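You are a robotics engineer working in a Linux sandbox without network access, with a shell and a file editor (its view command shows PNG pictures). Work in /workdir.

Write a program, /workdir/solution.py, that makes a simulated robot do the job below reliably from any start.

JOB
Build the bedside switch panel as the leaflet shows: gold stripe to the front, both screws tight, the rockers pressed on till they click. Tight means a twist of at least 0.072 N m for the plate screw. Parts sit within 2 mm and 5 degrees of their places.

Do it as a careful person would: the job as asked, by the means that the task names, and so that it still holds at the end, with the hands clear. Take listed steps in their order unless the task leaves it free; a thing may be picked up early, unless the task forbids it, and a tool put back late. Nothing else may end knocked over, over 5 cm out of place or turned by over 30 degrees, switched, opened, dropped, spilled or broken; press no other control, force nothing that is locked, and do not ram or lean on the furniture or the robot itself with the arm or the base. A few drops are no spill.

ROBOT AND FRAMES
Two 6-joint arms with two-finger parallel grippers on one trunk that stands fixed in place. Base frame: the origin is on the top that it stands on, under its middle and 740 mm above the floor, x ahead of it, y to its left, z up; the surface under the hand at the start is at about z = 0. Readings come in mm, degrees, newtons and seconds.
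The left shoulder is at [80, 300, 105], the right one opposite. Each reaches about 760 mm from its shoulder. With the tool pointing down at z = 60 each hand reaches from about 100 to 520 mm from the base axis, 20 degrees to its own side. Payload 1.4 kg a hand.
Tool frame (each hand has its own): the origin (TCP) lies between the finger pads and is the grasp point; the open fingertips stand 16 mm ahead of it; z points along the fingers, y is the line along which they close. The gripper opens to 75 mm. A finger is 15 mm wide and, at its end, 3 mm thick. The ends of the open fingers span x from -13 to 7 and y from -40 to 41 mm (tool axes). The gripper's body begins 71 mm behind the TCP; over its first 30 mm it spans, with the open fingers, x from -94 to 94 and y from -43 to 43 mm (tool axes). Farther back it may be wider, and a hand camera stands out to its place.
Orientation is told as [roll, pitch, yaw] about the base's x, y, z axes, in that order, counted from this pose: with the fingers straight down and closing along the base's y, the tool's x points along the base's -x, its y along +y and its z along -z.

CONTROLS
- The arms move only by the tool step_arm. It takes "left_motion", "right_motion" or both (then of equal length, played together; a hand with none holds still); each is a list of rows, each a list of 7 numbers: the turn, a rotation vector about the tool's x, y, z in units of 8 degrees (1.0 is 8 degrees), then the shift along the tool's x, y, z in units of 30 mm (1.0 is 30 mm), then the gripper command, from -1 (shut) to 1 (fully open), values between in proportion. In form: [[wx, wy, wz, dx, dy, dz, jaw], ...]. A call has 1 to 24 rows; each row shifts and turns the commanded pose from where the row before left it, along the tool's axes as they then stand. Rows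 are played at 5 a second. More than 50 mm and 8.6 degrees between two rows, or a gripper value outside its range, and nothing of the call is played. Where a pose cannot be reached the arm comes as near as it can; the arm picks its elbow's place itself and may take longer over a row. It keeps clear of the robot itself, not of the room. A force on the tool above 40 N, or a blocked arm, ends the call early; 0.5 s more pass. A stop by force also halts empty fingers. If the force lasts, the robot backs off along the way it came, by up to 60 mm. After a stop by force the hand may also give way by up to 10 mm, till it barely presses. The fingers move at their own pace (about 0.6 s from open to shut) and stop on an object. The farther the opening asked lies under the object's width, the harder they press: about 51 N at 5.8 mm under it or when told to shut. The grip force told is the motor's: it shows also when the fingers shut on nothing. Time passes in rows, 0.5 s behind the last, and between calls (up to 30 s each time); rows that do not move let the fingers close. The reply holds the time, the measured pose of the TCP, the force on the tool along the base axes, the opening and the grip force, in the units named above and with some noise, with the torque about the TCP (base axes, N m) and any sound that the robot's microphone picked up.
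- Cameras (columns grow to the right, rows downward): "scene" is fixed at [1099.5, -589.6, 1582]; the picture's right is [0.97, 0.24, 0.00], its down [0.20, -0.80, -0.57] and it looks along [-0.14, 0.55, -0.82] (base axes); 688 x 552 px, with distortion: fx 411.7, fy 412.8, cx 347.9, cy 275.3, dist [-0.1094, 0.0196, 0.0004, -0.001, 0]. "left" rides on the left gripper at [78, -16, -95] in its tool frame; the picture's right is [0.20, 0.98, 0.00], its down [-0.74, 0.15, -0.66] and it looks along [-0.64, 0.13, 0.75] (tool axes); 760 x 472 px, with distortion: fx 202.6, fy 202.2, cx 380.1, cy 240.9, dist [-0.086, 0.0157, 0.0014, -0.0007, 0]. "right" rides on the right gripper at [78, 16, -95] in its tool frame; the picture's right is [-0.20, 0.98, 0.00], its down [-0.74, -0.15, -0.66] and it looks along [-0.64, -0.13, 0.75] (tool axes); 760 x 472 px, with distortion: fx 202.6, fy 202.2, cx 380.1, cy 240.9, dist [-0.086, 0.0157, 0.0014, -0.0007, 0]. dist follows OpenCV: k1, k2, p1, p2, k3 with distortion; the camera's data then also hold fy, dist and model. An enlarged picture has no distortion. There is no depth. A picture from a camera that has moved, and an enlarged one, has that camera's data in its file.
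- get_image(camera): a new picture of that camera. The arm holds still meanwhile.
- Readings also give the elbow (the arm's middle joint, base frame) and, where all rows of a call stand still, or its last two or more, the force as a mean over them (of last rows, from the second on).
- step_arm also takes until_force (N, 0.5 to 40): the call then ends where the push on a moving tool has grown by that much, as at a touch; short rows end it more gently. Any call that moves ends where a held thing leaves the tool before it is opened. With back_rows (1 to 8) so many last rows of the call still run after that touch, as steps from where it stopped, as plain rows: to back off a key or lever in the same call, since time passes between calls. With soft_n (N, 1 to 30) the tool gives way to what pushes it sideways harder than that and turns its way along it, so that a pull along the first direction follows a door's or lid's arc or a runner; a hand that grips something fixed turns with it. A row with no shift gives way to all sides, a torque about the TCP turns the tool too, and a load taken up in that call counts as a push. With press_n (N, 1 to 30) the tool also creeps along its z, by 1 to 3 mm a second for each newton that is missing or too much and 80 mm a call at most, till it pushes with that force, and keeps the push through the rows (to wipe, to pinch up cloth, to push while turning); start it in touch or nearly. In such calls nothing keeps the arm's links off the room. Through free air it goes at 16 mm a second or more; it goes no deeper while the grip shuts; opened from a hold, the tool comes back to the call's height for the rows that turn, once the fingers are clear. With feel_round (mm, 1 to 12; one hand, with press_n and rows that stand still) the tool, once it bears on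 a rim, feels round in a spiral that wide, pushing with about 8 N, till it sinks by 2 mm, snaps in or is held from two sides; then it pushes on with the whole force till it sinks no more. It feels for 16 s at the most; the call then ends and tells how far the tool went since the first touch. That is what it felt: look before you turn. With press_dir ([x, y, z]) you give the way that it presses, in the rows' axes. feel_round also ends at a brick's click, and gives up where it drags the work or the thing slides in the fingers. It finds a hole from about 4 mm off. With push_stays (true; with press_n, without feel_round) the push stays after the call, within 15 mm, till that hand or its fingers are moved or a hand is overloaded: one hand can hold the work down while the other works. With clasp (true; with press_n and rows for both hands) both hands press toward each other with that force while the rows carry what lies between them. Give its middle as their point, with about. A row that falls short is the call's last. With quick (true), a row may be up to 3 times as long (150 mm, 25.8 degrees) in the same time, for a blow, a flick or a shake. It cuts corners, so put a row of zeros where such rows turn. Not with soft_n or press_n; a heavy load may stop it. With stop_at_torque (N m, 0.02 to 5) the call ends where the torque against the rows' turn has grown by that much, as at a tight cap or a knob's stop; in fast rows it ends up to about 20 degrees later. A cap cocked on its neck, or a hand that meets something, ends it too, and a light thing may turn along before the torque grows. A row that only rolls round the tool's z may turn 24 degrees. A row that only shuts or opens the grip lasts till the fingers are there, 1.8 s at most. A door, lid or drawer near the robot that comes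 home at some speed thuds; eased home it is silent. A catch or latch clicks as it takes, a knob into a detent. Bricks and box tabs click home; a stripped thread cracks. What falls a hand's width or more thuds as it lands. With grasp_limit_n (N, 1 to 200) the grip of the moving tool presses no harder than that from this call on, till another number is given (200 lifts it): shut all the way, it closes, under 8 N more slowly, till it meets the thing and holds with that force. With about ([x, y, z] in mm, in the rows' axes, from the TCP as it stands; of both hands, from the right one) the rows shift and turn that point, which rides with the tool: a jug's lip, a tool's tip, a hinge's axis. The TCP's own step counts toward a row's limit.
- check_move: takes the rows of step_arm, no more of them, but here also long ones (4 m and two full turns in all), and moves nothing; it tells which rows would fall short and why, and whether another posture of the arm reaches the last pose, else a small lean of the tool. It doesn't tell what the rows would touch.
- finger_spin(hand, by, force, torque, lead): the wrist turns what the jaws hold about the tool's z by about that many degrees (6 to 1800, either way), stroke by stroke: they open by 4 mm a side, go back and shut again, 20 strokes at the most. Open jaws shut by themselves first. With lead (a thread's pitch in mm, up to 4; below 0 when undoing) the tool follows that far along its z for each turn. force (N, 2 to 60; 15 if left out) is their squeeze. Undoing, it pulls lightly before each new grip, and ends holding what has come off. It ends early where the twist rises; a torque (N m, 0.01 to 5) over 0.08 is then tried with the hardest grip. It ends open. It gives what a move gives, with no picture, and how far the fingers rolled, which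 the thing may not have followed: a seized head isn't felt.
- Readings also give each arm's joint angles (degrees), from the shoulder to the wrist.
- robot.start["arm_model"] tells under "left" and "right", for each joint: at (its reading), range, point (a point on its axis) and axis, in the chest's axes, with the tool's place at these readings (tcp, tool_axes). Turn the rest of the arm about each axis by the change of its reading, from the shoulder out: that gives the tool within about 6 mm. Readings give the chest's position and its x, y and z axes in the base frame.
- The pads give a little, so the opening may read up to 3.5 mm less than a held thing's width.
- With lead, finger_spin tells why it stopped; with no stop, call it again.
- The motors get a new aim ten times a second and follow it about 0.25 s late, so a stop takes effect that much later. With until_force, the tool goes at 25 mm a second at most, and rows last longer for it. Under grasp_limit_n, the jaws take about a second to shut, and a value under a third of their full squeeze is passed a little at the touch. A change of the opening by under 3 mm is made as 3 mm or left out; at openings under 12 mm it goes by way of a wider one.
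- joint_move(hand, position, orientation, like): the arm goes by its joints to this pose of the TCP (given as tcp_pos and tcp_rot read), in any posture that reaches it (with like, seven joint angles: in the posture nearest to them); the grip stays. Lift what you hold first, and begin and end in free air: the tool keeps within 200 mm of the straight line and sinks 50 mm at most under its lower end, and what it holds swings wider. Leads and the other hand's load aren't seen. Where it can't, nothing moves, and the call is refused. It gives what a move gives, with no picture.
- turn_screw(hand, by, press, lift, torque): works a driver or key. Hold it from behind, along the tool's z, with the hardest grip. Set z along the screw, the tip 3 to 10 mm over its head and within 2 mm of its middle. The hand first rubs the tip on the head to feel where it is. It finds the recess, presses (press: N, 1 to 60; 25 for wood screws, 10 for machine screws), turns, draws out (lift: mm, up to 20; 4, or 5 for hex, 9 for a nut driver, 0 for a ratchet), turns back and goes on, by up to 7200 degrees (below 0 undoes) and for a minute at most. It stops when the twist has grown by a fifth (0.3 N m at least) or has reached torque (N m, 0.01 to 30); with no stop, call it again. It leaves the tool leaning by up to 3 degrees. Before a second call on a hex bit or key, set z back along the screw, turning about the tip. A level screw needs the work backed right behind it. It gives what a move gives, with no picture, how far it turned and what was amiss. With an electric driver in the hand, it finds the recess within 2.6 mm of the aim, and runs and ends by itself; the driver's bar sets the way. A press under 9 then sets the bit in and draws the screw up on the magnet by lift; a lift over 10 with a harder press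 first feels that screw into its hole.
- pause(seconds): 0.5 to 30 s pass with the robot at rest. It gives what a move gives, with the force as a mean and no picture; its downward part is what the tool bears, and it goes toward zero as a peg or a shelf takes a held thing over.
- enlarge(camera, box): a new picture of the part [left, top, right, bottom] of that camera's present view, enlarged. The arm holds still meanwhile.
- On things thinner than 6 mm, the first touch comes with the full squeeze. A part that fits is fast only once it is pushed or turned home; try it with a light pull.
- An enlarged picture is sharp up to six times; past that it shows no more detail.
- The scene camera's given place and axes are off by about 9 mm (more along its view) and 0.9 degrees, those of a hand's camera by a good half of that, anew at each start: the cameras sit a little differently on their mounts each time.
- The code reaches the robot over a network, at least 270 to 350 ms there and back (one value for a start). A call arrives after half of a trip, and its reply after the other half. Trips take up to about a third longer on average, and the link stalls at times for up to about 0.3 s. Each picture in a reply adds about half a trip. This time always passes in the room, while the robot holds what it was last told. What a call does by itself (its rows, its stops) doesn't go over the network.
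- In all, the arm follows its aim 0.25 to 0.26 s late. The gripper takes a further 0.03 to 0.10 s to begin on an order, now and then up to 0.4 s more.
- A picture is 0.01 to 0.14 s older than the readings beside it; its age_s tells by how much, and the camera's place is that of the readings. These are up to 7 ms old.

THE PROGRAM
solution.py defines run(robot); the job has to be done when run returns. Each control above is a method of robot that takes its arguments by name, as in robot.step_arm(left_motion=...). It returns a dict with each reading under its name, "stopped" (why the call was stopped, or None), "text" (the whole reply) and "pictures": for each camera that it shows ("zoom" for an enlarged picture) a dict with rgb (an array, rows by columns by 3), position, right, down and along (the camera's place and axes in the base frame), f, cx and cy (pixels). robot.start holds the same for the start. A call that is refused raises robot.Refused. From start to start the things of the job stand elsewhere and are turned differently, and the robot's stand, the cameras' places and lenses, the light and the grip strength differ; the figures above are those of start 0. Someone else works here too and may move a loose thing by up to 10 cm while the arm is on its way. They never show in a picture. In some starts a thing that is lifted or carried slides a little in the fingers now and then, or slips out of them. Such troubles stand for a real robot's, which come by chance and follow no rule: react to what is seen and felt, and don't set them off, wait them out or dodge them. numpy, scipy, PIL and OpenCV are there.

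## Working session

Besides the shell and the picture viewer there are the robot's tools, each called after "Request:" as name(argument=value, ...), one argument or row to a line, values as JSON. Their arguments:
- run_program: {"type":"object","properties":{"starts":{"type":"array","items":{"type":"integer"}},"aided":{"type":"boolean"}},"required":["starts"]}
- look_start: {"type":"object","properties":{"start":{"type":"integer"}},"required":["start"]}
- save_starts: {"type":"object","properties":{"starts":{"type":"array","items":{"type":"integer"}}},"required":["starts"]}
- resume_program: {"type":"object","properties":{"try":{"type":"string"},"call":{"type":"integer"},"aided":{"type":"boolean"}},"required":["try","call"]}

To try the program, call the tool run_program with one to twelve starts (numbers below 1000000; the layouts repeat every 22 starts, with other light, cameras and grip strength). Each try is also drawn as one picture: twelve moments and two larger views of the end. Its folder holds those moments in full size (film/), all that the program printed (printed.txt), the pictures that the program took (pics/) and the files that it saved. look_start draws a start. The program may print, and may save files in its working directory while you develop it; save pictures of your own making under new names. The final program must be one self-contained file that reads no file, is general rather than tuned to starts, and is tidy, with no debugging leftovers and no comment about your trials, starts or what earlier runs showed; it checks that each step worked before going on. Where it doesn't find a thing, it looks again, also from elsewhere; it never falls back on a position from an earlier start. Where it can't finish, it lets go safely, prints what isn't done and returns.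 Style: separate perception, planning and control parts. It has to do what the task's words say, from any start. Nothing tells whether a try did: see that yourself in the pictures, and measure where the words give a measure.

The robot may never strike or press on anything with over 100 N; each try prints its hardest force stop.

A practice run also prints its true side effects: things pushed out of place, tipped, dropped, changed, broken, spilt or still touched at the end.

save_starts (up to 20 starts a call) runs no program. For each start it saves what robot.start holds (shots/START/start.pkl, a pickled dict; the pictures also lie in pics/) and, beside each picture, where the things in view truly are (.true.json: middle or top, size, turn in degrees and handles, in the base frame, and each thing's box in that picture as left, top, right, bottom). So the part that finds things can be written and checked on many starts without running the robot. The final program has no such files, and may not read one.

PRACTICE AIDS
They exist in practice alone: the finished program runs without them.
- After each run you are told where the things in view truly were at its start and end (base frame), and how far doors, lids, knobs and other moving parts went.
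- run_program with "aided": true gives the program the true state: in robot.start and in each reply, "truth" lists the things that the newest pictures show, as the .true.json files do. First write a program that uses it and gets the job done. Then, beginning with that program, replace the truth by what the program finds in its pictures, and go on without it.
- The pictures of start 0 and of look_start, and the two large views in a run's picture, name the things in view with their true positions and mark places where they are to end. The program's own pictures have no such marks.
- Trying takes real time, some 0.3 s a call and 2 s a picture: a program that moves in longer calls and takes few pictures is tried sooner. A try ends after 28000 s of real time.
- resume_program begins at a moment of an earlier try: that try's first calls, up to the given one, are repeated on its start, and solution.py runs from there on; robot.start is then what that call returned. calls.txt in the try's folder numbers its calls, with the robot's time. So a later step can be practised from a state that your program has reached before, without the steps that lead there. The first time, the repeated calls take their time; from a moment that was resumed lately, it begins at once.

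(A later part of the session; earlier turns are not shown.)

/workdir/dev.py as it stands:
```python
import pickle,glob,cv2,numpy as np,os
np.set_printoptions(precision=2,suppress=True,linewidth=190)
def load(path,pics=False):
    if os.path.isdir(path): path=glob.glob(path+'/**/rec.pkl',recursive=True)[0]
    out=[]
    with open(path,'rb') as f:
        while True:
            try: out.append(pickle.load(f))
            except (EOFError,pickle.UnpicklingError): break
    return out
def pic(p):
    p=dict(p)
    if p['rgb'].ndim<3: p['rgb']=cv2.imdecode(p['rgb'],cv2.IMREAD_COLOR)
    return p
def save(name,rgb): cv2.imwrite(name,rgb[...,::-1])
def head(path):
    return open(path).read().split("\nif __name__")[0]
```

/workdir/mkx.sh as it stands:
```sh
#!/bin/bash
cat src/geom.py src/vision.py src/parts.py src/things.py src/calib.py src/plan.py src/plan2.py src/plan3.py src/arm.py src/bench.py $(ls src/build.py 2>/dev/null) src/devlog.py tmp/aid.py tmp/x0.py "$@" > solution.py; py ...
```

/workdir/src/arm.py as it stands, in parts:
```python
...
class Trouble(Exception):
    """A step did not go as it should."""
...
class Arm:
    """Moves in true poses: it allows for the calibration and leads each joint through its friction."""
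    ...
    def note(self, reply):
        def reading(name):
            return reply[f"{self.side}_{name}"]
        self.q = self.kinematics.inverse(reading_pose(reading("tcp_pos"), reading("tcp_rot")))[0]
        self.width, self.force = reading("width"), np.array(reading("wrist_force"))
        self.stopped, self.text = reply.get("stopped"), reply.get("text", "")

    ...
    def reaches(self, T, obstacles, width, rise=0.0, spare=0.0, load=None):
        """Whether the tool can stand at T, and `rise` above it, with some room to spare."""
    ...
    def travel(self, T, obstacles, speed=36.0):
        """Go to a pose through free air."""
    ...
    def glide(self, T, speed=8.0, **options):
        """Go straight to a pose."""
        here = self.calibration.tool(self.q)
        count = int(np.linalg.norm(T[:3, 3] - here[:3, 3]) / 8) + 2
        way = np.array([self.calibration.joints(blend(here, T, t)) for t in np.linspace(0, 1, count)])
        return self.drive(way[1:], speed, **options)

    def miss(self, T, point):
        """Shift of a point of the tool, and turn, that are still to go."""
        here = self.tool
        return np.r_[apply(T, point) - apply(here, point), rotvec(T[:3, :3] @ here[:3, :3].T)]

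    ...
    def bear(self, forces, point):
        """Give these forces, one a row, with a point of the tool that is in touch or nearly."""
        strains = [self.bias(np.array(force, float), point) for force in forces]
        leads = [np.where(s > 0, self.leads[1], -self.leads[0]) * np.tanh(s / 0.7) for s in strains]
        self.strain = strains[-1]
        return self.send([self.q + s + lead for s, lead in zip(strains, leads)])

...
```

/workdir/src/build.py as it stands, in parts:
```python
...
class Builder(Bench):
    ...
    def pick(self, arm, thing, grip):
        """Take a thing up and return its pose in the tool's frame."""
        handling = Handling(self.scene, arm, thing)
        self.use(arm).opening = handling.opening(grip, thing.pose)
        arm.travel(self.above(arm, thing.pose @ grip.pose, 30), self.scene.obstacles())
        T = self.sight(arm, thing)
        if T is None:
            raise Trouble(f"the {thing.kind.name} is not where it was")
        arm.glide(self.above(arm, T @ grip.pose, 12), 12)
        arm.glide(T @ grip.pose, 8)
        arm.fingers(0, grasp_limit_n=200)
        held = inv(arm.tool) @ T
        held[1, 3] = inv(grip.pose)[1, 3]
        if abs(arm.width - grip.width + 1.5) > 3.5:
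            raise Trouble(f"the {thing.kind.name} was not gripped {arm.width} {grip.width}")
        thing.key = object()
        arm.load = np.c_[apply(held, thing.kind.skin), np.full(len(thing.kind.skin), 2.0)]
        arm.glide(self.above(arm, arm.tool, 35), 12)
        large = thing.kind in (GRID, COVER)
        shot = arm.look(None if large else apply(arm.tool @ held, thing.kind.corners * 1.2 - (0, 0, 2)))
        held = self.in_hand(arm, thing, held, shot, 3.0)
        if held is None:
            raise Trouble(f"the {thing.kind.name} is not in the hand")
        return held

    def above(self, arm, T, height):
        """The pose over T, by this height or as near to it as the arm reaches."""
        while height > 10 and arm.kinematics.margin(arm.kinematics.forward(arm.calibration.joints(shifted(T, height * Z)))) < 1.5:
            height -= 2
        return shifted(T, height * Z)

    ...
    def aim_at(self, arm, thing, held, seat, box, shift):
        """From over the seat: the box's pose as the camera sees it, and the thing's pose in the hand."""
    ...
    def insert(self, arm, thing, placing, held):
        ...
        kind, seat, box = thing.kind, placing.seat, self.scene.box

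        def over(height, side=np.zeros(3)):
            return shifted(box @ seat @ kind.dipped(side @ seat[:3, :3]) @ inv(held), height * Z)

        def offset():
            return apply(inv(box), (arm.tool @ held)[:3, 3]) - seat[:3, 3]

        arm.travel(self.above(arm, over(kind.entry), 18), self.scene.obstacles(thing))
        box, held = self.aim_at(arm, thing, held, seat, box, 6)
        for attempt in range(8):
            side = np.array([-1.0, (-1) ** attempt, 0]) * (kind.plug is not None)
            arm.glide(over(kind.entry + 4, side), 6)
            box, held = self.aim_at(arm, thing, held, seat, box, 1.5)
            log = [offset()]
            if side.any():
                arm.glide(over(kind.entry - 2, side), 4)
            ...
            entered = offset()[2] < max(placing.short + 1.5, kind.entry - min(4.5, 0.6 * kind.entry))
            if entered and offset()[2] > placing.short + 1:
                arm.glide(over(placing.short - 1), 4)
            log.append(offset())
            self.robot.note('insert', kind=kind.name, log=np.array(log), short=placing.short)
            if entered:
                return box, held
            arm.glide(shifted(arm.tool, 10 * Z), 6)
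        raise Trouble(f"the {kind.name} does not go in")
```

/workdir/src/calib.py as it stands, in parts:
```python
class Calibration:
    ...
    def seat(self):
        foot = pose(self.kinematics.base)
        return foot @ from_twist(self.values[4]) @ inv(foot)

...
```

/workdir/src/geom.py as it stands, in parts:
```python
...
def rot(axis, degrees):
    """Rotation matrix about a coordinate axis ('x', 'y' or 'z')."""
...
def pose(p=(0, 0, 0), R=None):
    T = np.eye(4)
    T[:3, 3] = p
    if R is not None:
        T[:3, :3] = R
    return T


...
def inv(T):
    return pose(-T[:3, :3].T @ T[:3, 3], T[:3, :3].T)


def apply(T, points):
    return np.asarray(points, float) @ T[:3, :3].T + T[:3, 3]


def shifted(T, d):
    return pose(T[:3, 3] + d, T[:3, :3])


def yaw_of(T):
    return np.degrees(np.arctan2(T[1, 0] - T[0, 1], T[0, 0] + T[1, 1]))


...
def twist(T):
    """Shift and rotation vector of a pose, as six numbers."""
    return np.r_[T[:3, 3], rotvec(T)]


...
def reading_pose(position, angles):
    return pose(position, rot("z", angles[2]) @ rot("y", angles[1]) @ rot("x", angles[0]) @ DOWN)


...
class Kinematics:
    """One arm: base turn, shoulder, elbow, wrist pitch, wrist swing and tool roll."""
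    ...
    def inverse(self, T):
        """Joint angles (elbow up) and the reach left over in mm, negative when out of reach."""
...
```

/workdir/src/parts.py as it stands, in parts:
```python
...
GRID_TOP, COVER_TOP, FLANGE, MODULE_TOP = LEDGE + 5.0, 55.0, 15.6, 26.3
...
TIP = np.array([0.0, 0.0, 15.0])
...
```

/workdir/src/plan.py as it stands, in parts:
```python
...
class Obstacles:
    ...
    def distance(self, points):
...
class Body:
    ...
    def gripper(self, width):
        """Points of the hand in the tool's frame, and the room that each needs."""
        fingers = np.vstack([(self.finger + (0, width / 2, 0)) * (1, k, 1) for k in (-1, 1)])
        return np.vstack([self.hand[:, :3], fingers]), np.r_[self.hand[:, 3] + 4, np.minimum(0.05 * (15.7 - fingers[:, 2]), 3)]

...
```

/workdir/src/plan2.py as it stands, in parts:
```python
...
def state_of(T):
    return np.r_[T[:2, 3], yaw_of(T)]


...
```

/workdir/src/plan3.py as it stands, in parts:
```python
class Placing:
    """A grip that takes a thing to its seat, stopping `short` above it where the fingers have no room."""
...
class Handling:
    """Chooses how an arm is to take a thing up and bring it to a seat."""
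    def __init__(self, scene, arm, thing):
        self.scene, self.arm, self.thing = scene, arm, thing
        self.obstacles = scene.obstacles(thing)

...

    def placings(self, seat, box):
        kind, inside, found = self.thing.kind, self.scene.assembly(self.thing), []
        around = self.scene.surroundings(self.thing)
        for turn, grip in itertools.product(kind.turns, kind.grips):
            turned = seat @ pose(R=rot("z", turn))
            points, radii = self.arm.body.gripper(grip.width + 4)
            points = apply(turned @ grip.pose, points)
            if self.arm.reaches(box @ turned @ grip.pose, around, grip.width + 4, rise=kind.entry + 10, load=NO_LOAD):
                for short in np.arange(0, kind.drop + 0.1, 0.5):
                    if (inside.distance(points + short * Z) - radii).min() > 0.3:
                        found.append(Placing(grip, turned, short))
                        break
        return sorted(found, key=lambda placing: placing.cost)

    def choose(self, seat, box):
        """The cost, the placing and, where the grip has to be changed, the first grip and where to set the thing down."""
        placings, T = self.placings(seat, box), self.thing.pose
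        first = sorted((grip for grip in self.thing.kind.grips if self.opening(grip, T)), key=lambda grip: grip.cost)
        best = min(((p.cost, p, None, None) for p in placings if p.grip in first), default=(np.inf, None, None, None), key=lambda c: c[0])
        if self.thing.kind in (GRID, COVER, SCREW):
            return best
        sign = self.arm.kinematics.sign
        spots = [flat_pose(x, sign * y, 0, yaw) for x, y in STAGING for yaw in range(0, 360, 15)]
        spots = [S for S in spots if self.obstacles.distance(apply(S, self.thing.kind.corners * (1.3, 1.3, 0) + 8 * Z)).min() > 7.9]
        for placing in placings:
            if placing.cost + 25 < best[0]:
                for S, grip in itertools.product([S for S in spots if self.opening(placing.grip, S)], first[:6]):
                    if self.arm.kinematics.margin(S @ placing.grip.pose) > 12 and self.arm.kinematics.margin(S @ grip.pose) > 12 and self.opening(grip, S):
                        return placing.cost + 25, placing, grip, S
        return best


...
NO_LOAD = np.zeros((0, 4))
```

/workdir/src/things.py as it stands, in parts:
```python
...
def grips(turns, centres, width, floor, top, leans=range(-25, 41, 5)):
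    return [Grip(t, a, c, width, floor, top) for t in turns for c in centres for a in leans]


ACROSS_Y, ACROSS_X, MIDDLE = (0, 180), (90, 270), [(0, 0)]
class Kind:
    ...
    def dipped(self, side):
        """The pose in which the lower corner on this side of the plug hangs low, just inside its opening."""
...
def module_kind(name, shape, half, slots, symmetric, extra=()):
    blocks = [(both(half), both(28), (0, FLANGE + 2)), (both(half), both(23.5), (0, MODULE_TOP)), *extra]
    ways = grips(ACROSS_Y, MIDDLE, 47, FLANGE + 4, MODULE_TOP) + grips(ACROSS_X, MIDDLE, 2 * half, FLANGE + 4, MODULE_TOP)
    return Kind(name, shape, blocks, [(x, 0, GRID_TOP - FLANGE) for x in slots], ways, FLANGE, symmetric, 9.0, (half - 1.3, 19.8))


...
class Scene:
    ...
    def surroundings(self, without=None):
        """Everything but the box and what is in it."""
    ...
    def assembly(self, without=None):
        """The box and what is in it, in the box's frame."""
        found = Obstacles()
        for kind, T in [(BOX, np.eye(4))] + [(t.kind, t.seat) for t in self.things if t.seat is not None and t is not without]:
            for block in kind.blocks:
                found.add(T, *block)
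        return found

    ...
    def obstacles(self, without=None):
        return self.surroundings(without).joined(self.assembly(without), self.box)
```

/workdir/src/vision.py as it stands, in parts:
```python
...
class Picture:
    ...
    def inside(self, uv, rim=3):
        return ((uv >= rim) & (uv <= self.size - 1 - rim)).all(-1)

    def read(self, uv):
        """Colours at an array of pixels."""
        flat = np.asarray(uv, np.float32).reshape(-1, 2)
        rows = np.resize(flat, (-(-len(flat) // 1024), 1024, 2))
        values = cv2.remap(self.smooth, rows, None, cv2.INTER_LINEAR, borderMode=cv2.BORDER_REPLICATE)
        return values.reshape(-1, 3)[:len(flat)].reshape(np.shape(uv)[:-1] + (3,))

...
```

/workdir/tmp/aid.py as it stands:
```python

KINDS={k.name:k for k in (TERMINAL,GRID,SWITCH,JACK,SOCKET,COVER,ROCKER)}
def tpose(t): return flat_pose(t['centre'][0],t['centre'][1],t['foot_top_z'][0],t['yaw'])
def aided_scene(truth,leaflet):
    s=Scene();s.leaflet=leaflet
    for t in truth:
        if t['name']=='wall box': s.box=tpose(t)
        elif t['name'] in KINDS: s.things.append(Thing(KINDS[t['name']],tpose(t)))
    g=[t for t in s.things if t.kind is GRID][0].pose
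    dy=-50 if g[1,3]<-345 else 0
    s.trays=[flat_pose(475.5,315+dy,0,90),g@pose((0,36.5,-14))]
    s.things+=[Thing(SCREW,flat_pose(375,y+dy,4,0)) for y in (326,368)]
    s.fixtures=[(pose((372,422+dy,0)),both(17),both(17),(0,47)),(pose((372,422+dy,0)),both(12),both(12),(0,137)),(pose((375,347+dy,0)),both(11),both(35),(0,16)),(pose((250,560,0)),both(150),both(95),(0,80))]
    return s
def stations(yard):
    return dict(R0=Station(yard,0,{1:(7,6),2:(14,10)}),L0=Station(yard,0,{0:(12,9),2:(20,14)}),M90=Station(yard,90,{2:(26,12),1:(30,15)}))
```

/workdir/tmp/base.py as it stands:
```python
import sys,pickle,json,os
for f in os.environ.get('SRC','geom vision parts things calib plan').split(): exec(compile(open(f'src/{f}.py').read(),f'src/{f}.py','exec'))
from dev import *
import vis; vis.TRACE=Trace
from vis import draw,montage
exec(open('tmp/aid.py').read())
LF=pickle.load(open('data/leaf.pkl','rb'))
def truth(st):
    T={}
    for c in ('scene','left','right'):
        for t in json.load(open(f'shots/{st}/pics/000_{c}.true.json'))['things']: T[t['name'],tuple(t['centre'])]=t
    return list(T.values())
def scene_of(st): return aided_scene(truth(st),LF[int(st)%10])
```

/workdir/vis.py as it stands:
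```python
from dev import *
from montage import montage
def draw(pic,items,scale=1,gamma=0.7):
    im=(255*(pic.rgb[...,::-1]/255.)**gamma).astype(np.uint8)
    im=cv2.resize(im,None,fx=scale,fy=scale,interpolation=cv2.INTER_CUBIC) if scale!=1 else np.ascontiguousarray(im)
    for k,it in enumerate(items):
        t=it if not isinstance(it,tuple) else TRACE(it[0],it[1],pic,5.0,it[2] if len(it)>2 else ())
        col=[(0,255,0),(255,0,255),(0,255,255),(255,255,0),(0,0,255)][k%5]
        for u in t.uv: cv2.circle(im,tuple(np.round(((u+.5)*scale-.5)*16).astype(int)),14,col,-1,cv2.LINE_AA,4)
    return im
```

View /workdir/tmp/m1.png

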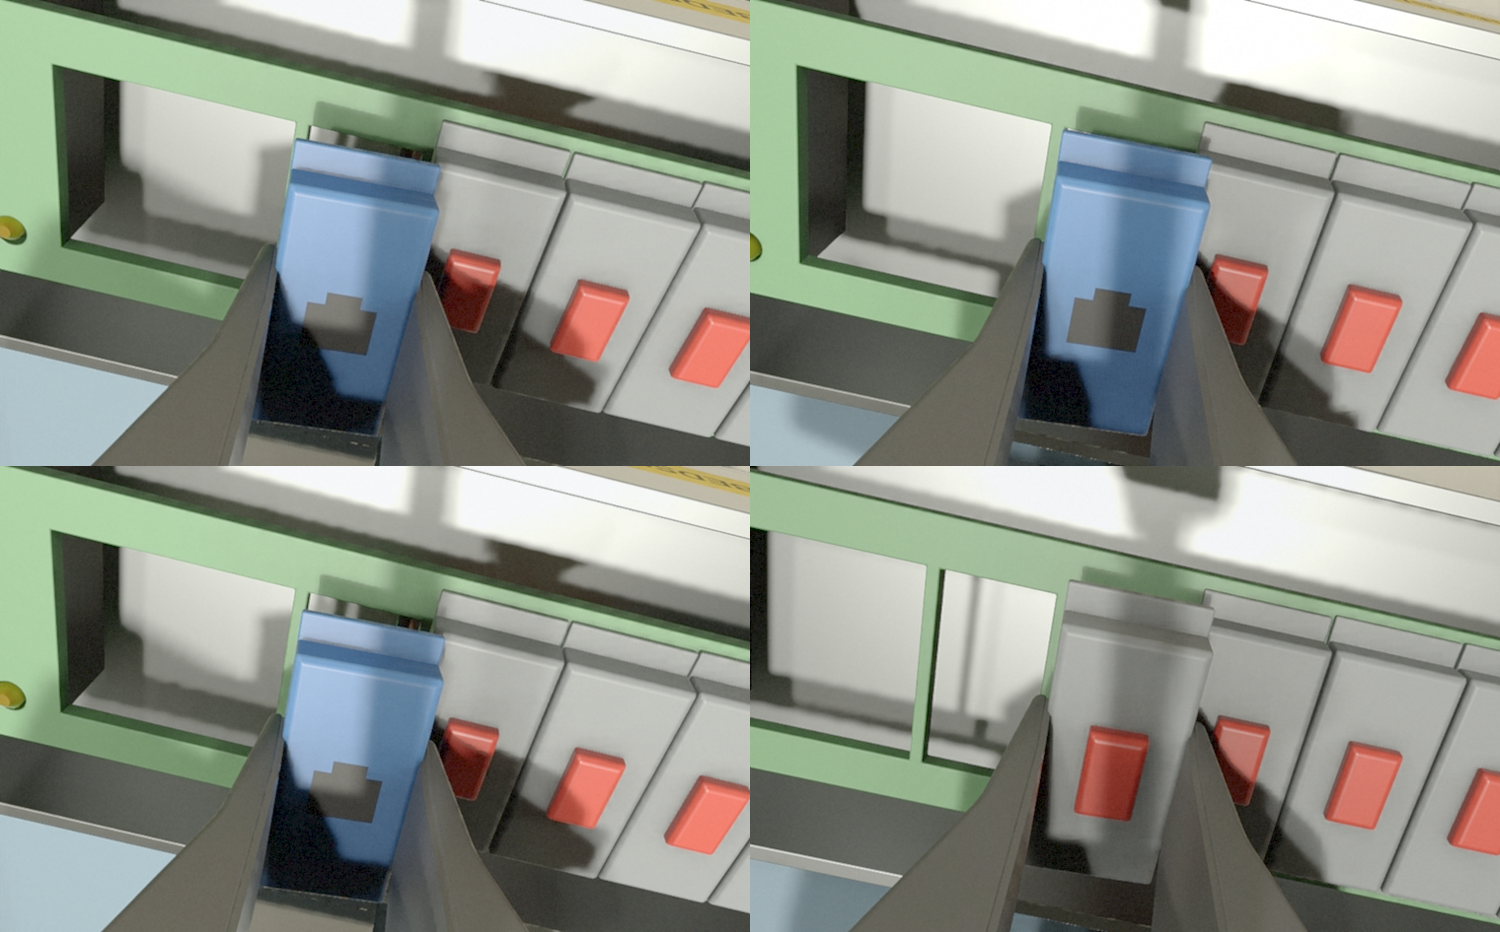

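```bash
cd /workdir && cat > tmp/z2.py <<'E'
import sys,os
os.environ['SRC']='geom vision parts things calib plan plan2 plan3'
exec(open('tmp/base.py').read())
f=lambda v:' '.join(f'{x:6.1f}' for x in v)
for run in sys.argv[1:]:
  L=load(run)
  for n,name,kw,r,w in L:
    if name=='note:seat':
        H=kw['tool']@kw['held'];S=kw['fit']
        rel=inv(S)@H
        hh=kw['held'];y=hh[:3,:3].T@Y
        print(n,kw['kind'][:6],'closing axis in part',f(np.degrees(np.arcsin(y))),'held t',f(inv(hh)[:3,3]),'| rel',f(twist(rel)),'seat yaw',round(yaw_of(S),1),'w',kw['width'])
E
./py tmp/z2.py runs/021_start0 runs/017_start0 | cut -c1-200
```

```text
150 switch closing axis in part  -89.4    0.3   -0.5 held t    0.0   -1.6   34.5 | rel   -0.9    3.6   33.1    0.3    0.5    0.2 seat yaw -2.2 w 23.4
152 switch closing axis in part  -89.4    0.4   -0.4 held t    0.1   -1.8   34.8 | rel   -0.7   -0.4   18.6   -3.7   -5.3   -0.2 seat yaw -2.3 w 23.4
180 switch closing axis in part  -88.5    0.2   -1.5 held t   -0.1   -0.3   34.1 | rel   -0.9    0.7   35.1    0.4    0.1   -0.0 seat yaw -1.9 w 23.4
182 switch closing axis in part  -88.7    0.5   -1.2 held t   -0.1   -0.4   34.5 | rel   -1.0    0.1   15.9   -2.7   -5.4   -0.1 seat yaw -1.9 w 23.4
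200 switch closing axis in part  -89.2   -0.1   -0.8 held t   -0.1    0.4   34.6 | rel   -1.4    2.0   27.0    2.2    0.3   -0.4 seat yaw -1.8 w 23.4
202 switch closing axis in part  -88.7    0.3   -1.2 held t   -0.1   -0.1   35.0 | rel   -0.8   -1.0   15.1   -4.7   -4.9   -0.0 seat yaw -1.9 w 23.4
230 teleph closing axis in part  -89.4    0.5    0.1 held t    0.1   -0.9   32.1 | rel   -1.4   -0.0   33.0   -0.6   -0.6   -0.0 seat yaw -2.0 w 23.6
232 teleph closing axis in part  -88.7    0.9   -0.9 held t   -0.0   -0.8   31.7 | rel   -0.8   -0.9   15.3   -2.9   -3.5    0.3 seat yaw -2.2 w 23.6
238 teleph closing axis in part  -89.5    0.2   -0.4 held t    0.0   -0.8   31.7 | rel    0.4    1.6   23.0    3.1   -6.4   -0.1 seat yaw -2.4 w 23.6
244 teleph closing axis in part  -89.6    0.4   -0.2 held t    0.0   -0.7   31.6 | rel   -0.9    0.6   17.9   -3.4   -5.8    0.3 seat yaw -2.6 w 23.6
250 teleph closing axis in part  -89.7    0.3    0.0 held t    0.1   -0.8   31.7 | rel   -0.8    2.5   21.7    3.1   -6.3    0.3 seat yaw -2.5 w 23.6
256 teleph closing axis in part  -89.3    0.6   -0.4 held t    0.0   -0.8   31.6 | rel   -0.4   -1.2   14.9   -2.8   -4.7    0.3 seat yaw -2.7 w 23.6
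262 teleph closing axis in part  -89.7    0.2   -0.2 held t    0.1   -0.8   31.8 | rel    0.2    2.0   21.9    3.0   -6.7   -0.0 seat yaw -2.6 w 23.6
268 teleph closing axis in part  -89.7    0.3    0.1 held t    0.1   -0.7   31.6 | rel   -0.7   -2.3   17.0   -3.3   -5.6   -0.1 seat yaw -2.6 w 23.6
274 teleph closing axis in part  -89.8    0.2   -0.0 held t    0.1   -0.8   31.7 | rel   -1.1    1.1   20.7    3.3   -6.0   -0.1 seat yaw -2.5 w 23.6
23 switch closing axis in part  -89.5    0.2   -0.5 held t    0.0   -1.1   34.6 | rel   -0.4    3.0   33.6    0.2   -0.1    0.0 seat yaw -2.2 w 23.4
25 switch closing axis in part  -89.6    0.2   -0.4 held t    0.0   -1.3   34.6 | rel   -0.1    0.6   20.2   -1.0   -0.5    0.3 seat yaw -2.1 w 23.4
52 switch closing axis in part  -89.2    0.2   -0.7 held t    0.0   -2.8   35.1 | rel   -1.0    1.0   35.5   -0.3   -0.2    0.5 seat yaw -1.9 w 23.6
54 switch closing axis in part  -89.4    0.4   -0.5 held t    0.1   -2.9   35.1 | rel   -0.5    1.5   19.7   -0.2   -0.0    0.5 seat yaw -2.0 w 23.6
72 switch closing axis in part  -88.5    0.5   -1.4 held t   -0.2   -0.1   39.2 | rel    0.7    1.9   33.8   -1.2   -0.2   -0.1 seat yaw -2.0 w 23.4
74 switch closing axis in part  -88.4    0.4   -1.6 held t   -0.3   -0.0   39.2 | rel   -0.6    1.5   19.2    0.3    0.3    0.4 seat yaw -1.9 w 23.4
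100 teleph closing axis in part  -89.2    0.7   -0.4 held t    0.1   -2.8   31.6 | rel   -0.5    0.5   35.0   -1.4   -0.4    0.5 seat yaw -2.3 w 23.6
102 teleph closing axis in part  -89.5    0.5    0.2 held t    0.1   -2.7   31.4 | rel   -0.2    0.4   19.7   -0.0   -0.2   -0.0 seat yaw -2.3 w 23.6
108 teleph closing axis in part  -89.1    0.8    0.5 held t    0.1   -2.7   31.4 | rel   -1.0    1.7   19.7    0.4   -0.2    0.4 seat yaw -2.3 w 23.6
114 teleph closing axis in part  -89.3    0.7   -0.0 held t    0.1   -2.8   31.5 | rel    0.3    0.5   25.2   -0.3   -0.3   -0.3 seat yaw -2.3 w 23.6
120 teleph closing axis in part  -89.5    0.4    0.2 held t    0.1   -2.7   31.4 | rel    0.6    0.6   21.4    0.2   -0.5   -0.2 seat yaw -2.3 w 23.6
```

```bash
cd /workdir && cat > tmp/z3.py <<'E'
import sys,os
os.environ['SRC']='geom vision parts things calib plan plan2 plan3'
exec(open('tmp/base.py').read())
f=lambda v:' '.join(f'{x:6.1f}' for x in v)
L=load(sys.argv[1]);K=Kinematics('left');cmd=None;q0=None
for n,name,kw,r,w in L:
    if name=='step_arm' and int(sys.argv[2])<=n<=int(sys.argv[3]):
        T=reading_pose(r['left_tcp_pos'],r['left_tcp_rot']);q=K.inverse(T)[0]
        print(n,len(kw['left_motion']),'pos',f(T[:3,3]),'dq',f(q-q0) if q0 is not None else '','F',f(r['left_wrist_force']),'w',r['left_width'],r['stopped'] and 'STOP');q0=q
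    elif name=='note:sight' and int(sys.argv[2])<=n<=int(sys.argv[3]): print(n,'sight',f(state_of(kw['fit'])))
E
./py tmp/z3.py runs/021_start0 190 228 | cut -c1-200; cat src/bench.py
```

```text
190 14 pos  452.7  300.6   77.5 dq  F   -4.4    1.2   -1.7 w 36.4 None
191 14 pos  481.8  481.7   65.2 dq  -15.3    8.7  -10.3    3.6    6.9  -88.9 F   -6.3   -2.0   -2.1 w 36.4 None
192 sight  481.0  484.7 -157.0
193 5 pos  485.8  480.3   48.5 dq    0.3    1.3    1.4   -2.4    0.1   -0.1 F   -0.5    0.1    1.7 w 36.4 None
194 4 pos  483.2  482.0   35.0 dq   -0.3   -0.2    3.4   -3.0    0.1    0.4 F    1.1    0.4    1.4 w 36.4 None
195 2 pos  483.0  482.4   35.1 dq   -0.0    0.1   -0.1    0.1    0.1    0.2 F   -3.8   -1.5    2.1 w 23.4 None
196 6 pos  482.8  481.4   52.3 dq    0.0    0.7   -5.2    5.0   -0.3    0.1 F   -4.6   -0.4   -2.1 w 23.4 None
198 14 pos  460.7  269.6  100.2 dq   16.9  -13.4    9.3   -3.8  -10.9   97.9 F    5.0   -0.2    1.3 w 23.4 None
199 14 pos  455.9  106.1   89.0 dq   14.1   -2.0    8.2   -3.4   -9.2   87.2 F    4.8   -0.7    0.4 w 23.4 None
201 10 pos  454.3  108.2   76.2 dq   -1.5   -7.3   16.0  -15.4   -3.7   -0.8 F    4.2   -1.3    0.2 w 23.4 None
203 4 pos  453.6  106.8   71.9 dq    0.7   -0.4    1.3   -1.4    1.3    0.6 F    3.9   -0.6    0.1 w 23.4 None
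204 3 pos  454.3  107.8   71.5 dq   -0.1    0.2   -0.3    0.3    0.1    0.0 F    0.5   -0.8    1.4 w 23.4 None
205 8 pos  455.2  108.0   69.4 dq   -0.1    0.2    0.2   -0.5   -0.1   -0.2 F   -0.9   -0.3   -0.3 w 23.4 None
206 10 pos  457.4  105.1   70.0 dq    1.1    6.5  -11.5   10.9    2.2    0.6 F   -2.4    0.5    0.0 w 23.4 None
207 2 pos  457.1  105.6   70.1 dq    0.0    0.1   -0.3    0.4    0.3    0.1 F   -3.7    1.5   -1.5 w 28.3 None
208 6 pos  458.8  107.5   99.8 dq   -0.4    0.2   -7.0    6.9   -0.2    0.1 F   -0.1   -0.2   -2.1 w 28.3 None
210 10 pos  394.2  206.5   64.6 dq   -8.0  -16.3   30.5   -9.9   10.0   -6.7 F    3.3   -1.1    0.1 w 59.4 None
211 sight  400.1  206.4   89.3
212 5 pos  393.9  204.8   47.9 dq    0.4    0.7    2.9   -3.9    0.2   -0.5 F    0.5    0.6    0.7 w 59.4 None
213 4 pos  393.4  203.6   35.6 dq    0.1    0.6    2.2   -2.8   -0.3    0.1 F    0.9    0.7    2.1 w 59.4 None
214 2 pos  396.3  203.6   36.3 dq   -0.2   -0.1    0.0   -0.6   -0.3    0.3 F    0.6   -0.8    0.5 w 46.0 STOP
215 7 pos  396.1  203.4   69.9 dq    0.1   -0.9   -6.6    8.4    0.1   -0.1 F   -0.2   -0.4   -2.2 w 46.0 None
218 19 pos  282.3  330.4   59.3 dq  -13.5  -18.9   25.6  -10.1    1.8 -102.1 F    1.6   -0.2    0.6 w 46.0 None
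219 6 pos  278.5  329.1   35.6 dq   -0.1    2.0    3.8   -4.6   -0.3    0.3 F    0.7   -0.4    8.0 w 46.0 None
220 2 pos  279.1  327.2   32.9 dq   -0.0    0.4    0.2   -0.5   -0.6    0.3 F    0.6   -0.5    3.0 w 59.2 None
221 6 pos  281.1  326.4   64.3 dq    0.2   -2.2   -5.3    7.2   -0.0   -0.1 F   -0.6    1.0   -2.3 w 59.1 None
222 19 pos  275.7  319.0   66.7 dq  -17.5   -2.3    4.4    4.3   -9.4   71.0 F    1.8    0.5    0.7 w 36.1 None
223 sight  280.3  323.0    2.1
224 5 pos  274.5  314.4   45.3 dq    0.6    1.0    4.2   -5.0   -0.3    2.6 F   -0.4    1.1    1.7 w 36.1 None
225 4 pos  274.3  314.5   33.2 dq    0.1    0.9    2.0   -3.0    0.2    0.6 F    0.0   -0.4    1.5 w 36.1 None
226 2 pos  274.3  314.4   33.1 dq    0.0    0.0   -0.0   -0.0    0.0   -0.1 F    0.6    1.2    4.9 w 23.6 None
227 7 pos  276.2  316.9   69.2 dq   -0.4   -2.9   -6.0    8.5    0.1    0.1 F    0.0   -1.1   -2.5 w 23.6 None


# ======================================================================================
# Control: looking at things and pushing the box
# ======================================================================================


class Bench:
    """Both arms and the table."""

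    REST = np.array([-4.0, 8.0, 78.0, 72.0, 90.0, 0.0])

    def __init__(self, robot):
        self.robot, self.scene, self.yard = robot, Scene(), None
        self.arms = self.left, self.right = Arm(robot, "left"), Arm(robot, "right")
        self.active, self.box_moves, self.friction = None, 0, Pushes.DRAG

    def use(self, arm):
        """Clear the table for this arm."""
        if self.active not in (None, arm):
            self.park(self.active)
        self.active = arm
        return arm

    def park(self, arm):
        arm.travel(arm.calibration.tool(self.REST), self.scene.obstacles())

    def face(self, arm, points, distances, skip=0):
        """Take the hand to where its camera sees these points well."""
        obstacles = self.scene.obstacles()
        for T in viewpoints(arm.calibration, arm.frame, arm.q, points, distances):
            if arm.reaches(T, obstacles, max(arm.width, arm.opening), spare=6):
                skip -= 1
                if skip < 0:
                    return arm.travel(T, obstacles)
        raise Trouble("there is no place to look from")

    def see_box(self, arm, shift, turn, guesses=()):
        """Find the box again, up to `shift` mm and `turn` degrees from where it is thought to be or from other guesses."""
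        scene, shape = self.scene, self.scene.assembly_shape()
        rim = apply(scene.box, [(x, y, 40) for x in np.linspace(-140, 140, 7) for y in both(56)])
        for attempt in range(3):
            self.face(arm, rim, (190, 240, 300), skip=8 * attempt)
            shot = arm.look(None)
            offsets = lattice(x=(shift, 3), y=(shift, 3), z=(3, 3), yaw=(turn, 1.5))
            for guess in (scene.box, *guesses):
                fit = locate(shape, guess, shot.pictures, offsets, 2.5, [shift, shift, 3, 0.7, 0.7, turn])
                self.robot.note('box', guess=scene.box, fit=fit.pose, support=fit.support, amount=fit.amount)
                if fit.support > 0.55 and fit.amount > 40:
                    key = ("box", self.box_moves)
                    arm.survey.add(key, 0.0, shot, fit)
                    arm.survey.adjust()
                    scene.box = flat_pose(*arm.survey.places[key][:2, 3], 0, yaw_of(arm.survey.places[key]))
                    return
            shift, turn = 1.5 * shift, 1.5 * turn
        raise Trouble("the box is not where it was")

    def push(self, push):
        """Make one push and see what came of it; False if no arm can make it."""
        scene, pushes = self.scene, self.yard.pushes
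        length, first = pushes.length[push], scene.box
        last = placed(carried(state_of(first), pushes.result[push]))
        before, around, assembly = scene.obstacles(), scene.surroundings(), scene.assembly()
        for arm, way, normals in self.yard.strokes(push):
            start = shifted(way[0], -8 * normals[0])
            later = around.joined(assembly, shifted(last, 5 * normals[-1]))
            if arm.reaches(start, before, 0, rise=30, spare=1) and arm.reaches(way[-1], later, 0, rise=30):
                break
        else:
            return False
        self.use(arm).opening = 0
        arm.travel(shifted(start, 30 * Z), before)
        arm.glide(start, 14)
        self.box_moves += 1
        share = 1 / np.hypot(1, pushes.lever[push] / pushes.SPIN)
        force, done = 0.8 * self.friction * share, 0
        log = []
        for stop in ((3, 6) if length > 50 else (6,)) + (6, 6):
            path = [arm.calibration.joints(T) for T in way[min(done, stop):stop + 1]]
            if not arm.drive(path, 10, [arm.bias(force * normals[stop], TIP, q) for q in path]):
                break
            short, done = arm.miss(way[stop], TIP)[:3] @ normals[stop], stop + 1
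            log.append((stop / 6, arm.tool, arm.lag, arm.force, force, short))
            force = np.clip(force + 0.9 * short / arm.give(normals[stop]), 0, 20)
            if stop == 6 and short < 2.5:
                self.friction += 0.4 * (force / share - self.friction)
                break
        reached = arm.tool
        away = shifted(pose(reached[:3, 3], way[-1][:3, :3]), -8 * normals[-1])
        arm.glide(away, 12)
        arm.glide(shifted(away, 30 * Z), 20)
        self.robot.note('push', before=first, after=last, touch=way[0], end=way[-1], reached=reached, push=push, side=arm.side, log=log,
                        point=pushes.point[push], normal=pushes.normal[push], way=pushes.normal[push], length=length)
        scene.box = last
        self.see_box(arm, 10 + 0.12 * length, 4 + 0.05 * length, [blend(first, last, t) for t in (0.66, 0.33, 0)])
        return True

    def drag(self, station):
        """Pinch a wall of the open box and draw it toward a station, as far as one grip allows."""
        scene, opening = self.scene, WALL + 12
        route = self.yard.route(state_of(scene.box), station.state)
        arm, grip, count = self.yard.hold_for(route, opening)
        if arm is None:
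            return False
        self.use(arm).opening = opening
        arm.travel(shifted(scene.box @ grip.pose, 35 * Z), scene.obstacles())
        arm.glide(scene.box @ grip.pose, 12)
        arm.fingers(0, grasp_limit_n=200)
        self.box_moves += 1
        held = inv(arm.tool) @ scene.box
        log = [];first=scene.box
        stops = [*range(5, count - 3, 8), count - 1]
        for begin, end in zip([0] + stops + stops[-1:] * 2, stops + stops[-1:] * 2):
            state = state_of(arm.tool @ held)
            if begin == end and np.linalg.norm(wrap(route[end] - state) * (1, 1, 2)) < 5:
                break
            states = np.vstack([state, route[min(begin + 1, end):end + 1]])
            path = [arm.calibration.joints(placed(s) @ inv(held)) for s in states[1:]]
            loads = [friction(a, b) for a, b in zip(states, states[1:])]
            strains = [arm.bias(self.friction * load, held[:3, 3], q) for load, q in zip(loads, path)]
            if not arm.drive(path, 10, strains):
                break
            short = wrap(route[end] - state_of(arm.tool @ held))
            gives = arm.jacobian(held[:3, 3]) @ arm.bias(loads[-1], held[:3, 3])
            work = loads[-1][[0, 1, 5]] * (1, 1, np.pi / 180)
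            self.friction = np.clip(self.friction + 0.6 * (work @ short) / (work @ gives[[0, 1, 5]]), 3, 20)
            log.append((begin, end, short, self.friction, arm.width, arm.lag, arm.force, arm.tool @ held))
        scene.box = placed(state_of(arm.tool @ held))
        arm.glide(arm.tool)
        arm.fingers(opening)
        arm.glide(shifted(arm.tool, 35 * Z), 15)
        self.robot.note('drag', before=first, after=scene.box, goal=route[count - 1], side=arm.side, log=log, grip=(grip.turn, grip.lean, grip.centre), count=(count, len(route)))
        self.see_box(arm, 18, 9)
        return True

    def move_box(self, station):
        barred, pushes = [], self.yard.pushes
        for _ in range(40):
            state = state_of(self.scene.box)
            if station.miss(state) < 1:
                return
            if self.scene.holds(COVER) or not self.drag(station):
                push, _ = self.yard.plan(state, station.miss, barred)
                if push is None:
                    break
                alike = (pushes.point == pushes.point[push]).all(1) & (pushes.length >= pushes.length[push])
                barred = [] if self.push(push) else barred + list(np.flatnonzero(alike))
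        raise Trouble("the box can't be brought to where it is needed")
```

```bash
cd /workdir
python3 - <<'E'
import re
s=open('src/arm.py').read()
s=s.replace('''    def miss(self, T, point):''','''    def land(self, T, start, point, within):
        """Go from `start` to a pose in free air, and over again till a point of the tool is this close (sideways, in height)."""
        aim = T
        for attempt in range(4):
            self.glide(start, 12)
            self.glide(aim, 6)
            miss = self.miss(T, point)[:3]
            self.robot.note('land', miss=miss)
            if np.hypot(*miss[:2]) < within[0] + 0.3 * attempt and abs(miss[2]) < within[1] + 0.3 * attempt:
                break
            aim = shifted(aim, 0.7 * miss)

    def miss(self, T, point):''')
open('src/arm.py','w').write(s)
s=open('src/build.py').read()
s=s.replace('''        arm.glide(self.above(arm, T @ grip.pose, 12), 12)
        arm.glide(T @ grip.pose, 8)
''','''        arm.land(T @ grip.pose, self.above(arm, T @ grip.pose, 12), TIP, (2.0, 1.0))
''')
a=s.index('        arm.travel(self.above(arm, over(kind.entry), 18)');b=s.index('        raise Trouble(f"the {kind.name} does not go in")')
s=s[:a]+'''        first = np.array([-1.0, 1.0, 0]) * (kind.plug is not None)
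        arm.travel(self.above(arm, over(kind.entry, first), 18), self.scene.obstacles(thing))
        box, held = self.aim_at(arm, thing, held, seat, box, 6)
        for attempt in range(8):
            side = first * (1, (-1) ** (attempt // 2), 0)
            arm.land(over(kind.entry + 4, side), self.above(arm, over(kind.entry + 4, side), 10), held[:3, 3], (1.5, 2.0))
            box, held = self.aim_at(arm, thing, held, seat, box, 1.5)
            short = Handling(self.scene, arm, thing).short(seat @ kind.dipped(side @ seat[:3, :3]) @ inv(held), arm.width)
            log = [offset()]
            if side.any():
                arm.glide(over(kind.entry - 2, side), 4)
                log.append(offset())
                way, point = box[:3, :3] @ (side * (2.5, 3.2, 0)), held[:3, 3]
                arm.bear([-2 * Z, -3 * Z, -Z], point)
                arm.bear([0.6 * way - 2 * Z, way - 2 * Z, way - 2 * Z, way - 4 * Z, 0.8 * way - 6 * Z, 0.4 * way - 6 * Z, -3 * Z, 0 * Z], point)
            else:
                arm.glide(over(max(kind.entry - 4, short - 1)), 4)
                log.append(offset())
                arm.bear([-2 * Z, -4 * Z, -4 * Z, -2 * Z, 0 * Z], held[:3, 3])
            log.append(offset())
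            entered = offset()[2] < max(short + 2.5, kind.entry - min(4.5, 0.6 * kind.entry))
            if entered and offset()[2] > short + 1:
                arm.glide(over(short - 1), 4)
            log.append(offset())
            self.robot.note('insert', kind=kind.name, log=np.array(log), short=short)
            if entered:
                return box, held
'''+s[b:]
open('src/build.py','w').write(s)
s=open('src/plan3.py').read()
a=s.index('    def placings(');b=s.index('    def choose(')
s=s[:a]+'''    def short(self, tool, width):
        """How far above this pose in the box's frame the fingers have to stop."""
        points, radii = self.arm.body.gripper(width + 4)
        points = apply(tool, points)
        return next((h for h in np.arange(0, 20, 0.5) if (self.inside.distance(points + h * Z) - radii).min() > 0.3), 20.0)

    def placings(self, seat, box):
        kind, around, found = self.thing.kind, self.scene.surroundings(self.thing), []
        for turn, grip in itertools.product(kind.turns, kind.grips):
            turned = seat @ pose(R=rot("z", turn))
            if self.arm.reaches(box @ turned @ grip.pose, around, grip.width + 4, rise=kind.entry + 10, load=NO_LOAD):
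                found.append(Placing(grip, turned, self.short(turned @ grip.pose, grip.width)))
        return sorted((placing for placing in found if placing.short <= kind.drop), key=lambda placing: placing.cost)

'''+s[b:]
s=s.replace("self.obstacles = scene.obstacles(thing)","self.obstacles, self.inside = scene.obstacles(thing), scene.assembly(thing)")
open('src/plan3.py','w').write(s)
s=open('src/things.py').read()
s=s.replace("grips(ACROSS_Y, MIDDLE, 47, FLANGE + 4, MODULE_TOP) + grips(ACROSS_X, MIDDLE, 2 * half, FLANGE + 4, MODULE_TOP)","grips(ACROSS_Y, MIDDLE, 47, FLANGE + 5, MODULE_TOP) + grips(ACROSS_X, MIDDLE, 2 * half, FLANGE + 5, MODULE_TOP)")
open('src/things.py','w').write(s)
E
./mkx.sh tmp/x5.py tmp/x6.py; cat src/plan.py
```

```text
# ======================================================================================
# Planning: clearance, grasps and paths
# ======================================================================================


class Obstacles:
    """Blocks that the arm keeps clear of, and the table."""

    def __init__(self):
        self.backs, self.halves = np.zeros((0, 4, 4)), np.zeros((0, 3))

    def add(self, T, xs, ys, zs):
        span = np.array([xs, ys, zs], float)
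        self.backs = np.concatenate([self.backs, [inv(T @ pose(span.mean(1)))]])
        self.halves = np.vstack([self.halves, np.ptp(span, axis=1) / 2])
        return self

    def joined(self, other, T):
        """These blocks and the other ones, which are given in a frame at pose T."""
        union = Obstacles()
        union.backs, union.halves = np.concatenate([self.backs, other.backs @ inv(T)]), np.vstack([self.halves, other.halves])
        return union

    def distance(self, points):
        gap = points[:, 2].copy()
        if len(self.halves):
            local = points @ self.backs[:, :3, :3].transpose(0, 2, 1) + self.backs[:, None, :3, 3]
            out = np.abs(local) - self.halves[:, None]
            gaps = np.sqrt((np.maximum(out, 0) ** 2).sum(2)) + np.minimum(out.max(2), 0)
            gap = np.minimum(gap, gaps.min(0))
        return gap


class Body:
    """An arm as a set of spheres, each with the room it should keep round it."""

    def __init__(self, kinematics):
        self.kinematics = kinematics
        finger = []
        for (x0, y0, z0), (x1, y1, z1) in zip(FINGER, FINGER[1:]):
            for t in np.linspace(0, 1, int((z0 - z1) / 7) + 1, endpoint=False):
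                x, y, z = x0 + t * (x1 - x0), y0 + t * (y1 - y0), z0 + t * (z1 - z0)
                finger += [(6, 0, z), (x, 0, z), *spread((6, y, z), (x, 3, z), 14)]
        self.finger = np.array(finger)
        rail = [(x, y, -84, 15) for x in np.linspace(-80, -8, 5) for y in np.linspace(-36, 36, 5)]
        motor = [(-44, 0, z, 36) for z in (-115, -140, -166)]
        camera = [(78, -16 * kinematics.sign, -97, 20), (50, -10 * kinematics.sign, -112, 14), (20, 0, -120, 14)]
        self.hand = np.array(rail + motor + camera, float)

    def gripper(self, width):
        """Points of the hand in the tool's frame, and the room that each needs."""
        fingers = np.vstack([(self.finger + (0, width / 2, 0)) * (1, k, 1) for k in (-1, 1)])
        return np.vstack([self.hand[:, :3], fingers]), np.r_[self.hand[:, 3] + 4, np.minimum(0.05 * (15.7 - fingers[:, 2]), 3)]

    def spheres(self, q, width, load):
        pivots, _, tool = self.kinematics.frames(q)
        up = unit(np.cross(pivots[3] - pivots[2], np.cross(Z, pivots[3] - pivots[2])))
        links = np.vstack([np.linspace(pivots[1], pivots[2], 18), np.linspace(pivots[2] + 50 * up, pivots[3], 10),
                           np.linspace(pivots[3], pivots[4], 3)])
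        points, radii = self.gripper(width)
        return np.vstack([links, apply(tool, np.vstack([points, load[:, :3]]))]), np.r_[np.full(len(links), 37.0), radii, load[:, 3]]

    def clearance(self, q, width, obstacles, load=np.zeros((0, 4)), seat=np.eye(4)):
        points, radii = self.spheres(q, width, load)
        return (obstacles.distance(apply(seat, points)) - radii).min()


def row_cost(kinematics, path):
    """Running length of a joint path, in millimetres of the tool, with a degree counted as five."""
    poses = [kinematics.forward(q) for q in path]
    steps = [twist(inv(a) @ b) for a, b in zip(poses, poses[1:])]
    costs = [max(np.linalg.norm(v[:3]), 5 * np.linalg.norm(v[3:]), 2 * np.abs(b - a).max())
             for v, a, b in zip(steps, path, path[1:])]
    return np.r_[0, np.cumsum(costs)]


def between(a, b, step=2.0):
    """Joint angles along the straight way from a to b."""
    return np.linspace(a, b, int(np.abs((b - a) * (1, 1, 1, 0.6, 0.5, 0.3)).max() / step) + 2)


def find_way(start, goal, room):
    """Joint angles from start to goal, by way of other postures where needed; room(q) is the clearance at q."""
    spare = [min(room(start), 4.0) - 0.5, min(room(goal), 4.0) - 0.5]

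    def free(a, b):
        way = between(a, b)
        for q in way[np.argsort(np.arange(len(way)) % 4, kind="stable")]:
            away = [np.abs(q - end).max() for end in (start, goal)]
            if room(q) < min(4.0, *(s + 0.3 * d for s, d in zip(spare, away))):
                return False
        return True

    if free(start, goal):
        return between(start, goal)
    dice, raised = np.random.default_rng(0), np.array([0, -1.0, 0, 0, 0, 0])
    detours = [[(start + goal) / 2 + raised * a + (0, 0, b, 0, 0, 0)] for a in (6, 12, 20, 30) for b in (0, a / 2, a)]
    detours += [[start + raised * a + (0, 0, b, 0, 0, 0), goal + raised * a + (0, 0, b, 0, 0, 0)]
                for a in (5, 10, 18, 30, 45) for b in (0, a / 2, a)]
    for i in range(300):
        stops = [start + t * (goal - start) for t in sorted(dice.random(2))]
        detours.append([q + raised * 12 + dice.normal(size=6) * (6 + i / 15) for q in stops])
    for stops in detours:
        stops = [start] + [np.clip(q, Kinematics.LOW + (5, 5, 30, 5, 5, 5), Kinematics.HIGH - 5) for q in stops] + [goal]
        if all(room(q) > 4 for q in stops[1:-1]) and all(free(a, b) for a, b in zip(stops, stops[1:])):
            return np.vstack([between(a, b) for a, b in zip(stops, stops[1:])])
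    return None
```

Request:
resume_program(
  try="015_start0",
  call=129,
  aided=true,
)

```text
start 0: the program ran to its end; ended at 690 s after 237 calls; force stops 0; side effects: panel jack is still touched; picture: runs/022_start0/film.png
truly, at the start (base frame, mm): wall box middle [473.0, -3.0, 24.0], turned -49.0 degrees; grid frame middle [519.0, -310.0, 17.0], turned 91.0 degrees; switch module middle [563.0, 211.0, 19.0], turned 90.0 degrees; switch module middle [563.0, 263.0, 19.0], turned 90.0 degrees; cover plate middle [407.0, -312.0, 18.0], turned 91.0 degrees; switch module middle [478.0, 486.0, 15.0], turned -157.0 degrees; switch module middle [563.0, 367.0, 19.0], turned 90.0 degrees; switch module middle [563.0, 419.0, 19.0], turned 90.0 degrees; terminal block middle [584.0, -309.0, 14.0], turned 91.0 degrees; telephone jack module middle [400.0, 207.0, 17.0], turned 90.0 degrees; socket module middle [400.0, 270.0, 17.0], turned 90.0 degrees; switch rocker middle [487.0, 211.0, 10.0], turned 90.0 degrees; switch rocker middle [487.0, 419.0, 10.0], turned 90.0 degrees; switch rocker middle [487.0, 263.0, 10.0], turned 90.0 degrees; switch rocker middle [487.0, 315.0, 10.0], turned 90.0 degrees; switch rocker middle [487.0, 367.0, 10.0], turned 90.0 degrees
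truly, at the end (base frame, mm): wall box middle [449.0, 106.0, 24.0], turned -1.0 degrees; grid frame middle [448.0, 105.0, 43.0], turned -2.0 degrees; switch module middle [360.0, 108.0, 44.0], turned -2.0 degrees; switch module middle [385.0, 107.0, 44.0], turned -2.0 degrees; cover plate middle [407.0, -312.0, 18.0], turned 91.0 degrees; switch module middle [460.0, 105.0, 44.0], turned -2.0 degrees; switch module middle [410.0, 107.0, 44.0], turned -2.0 degrees; switch module middle [435.0, 106.0, 44.0], turned -2.0 degrees; terminal block middle [449.0, 105.0, 16.0], turned 179.0 degrees; telephone jack module middle [484.0, 103.0, 56.0], turned -2.0 degrees; switch rocker middle [487.0, 211.0, 10.0], turned 90.0 degrees; switch rocker middle [487.0, 419.0, 10.0], turned 90.0 degrees; switch rocker middle [487.0, 263.0, 10.0], turned 90.0 degrees; switch rocker middle [487.0, 315.0, 10.0], turned 90.0 degrees; switch rocker middle [487.0, 367.0, 10.0], turned 90.0 degrees; plate tray middle [479.0, -311.0, 7.0], turned 91.0 degrees
switch module 2 done at 162
switch module 3 done at 205
switch module 4 done at 270
the telephone jack module does not go in
```

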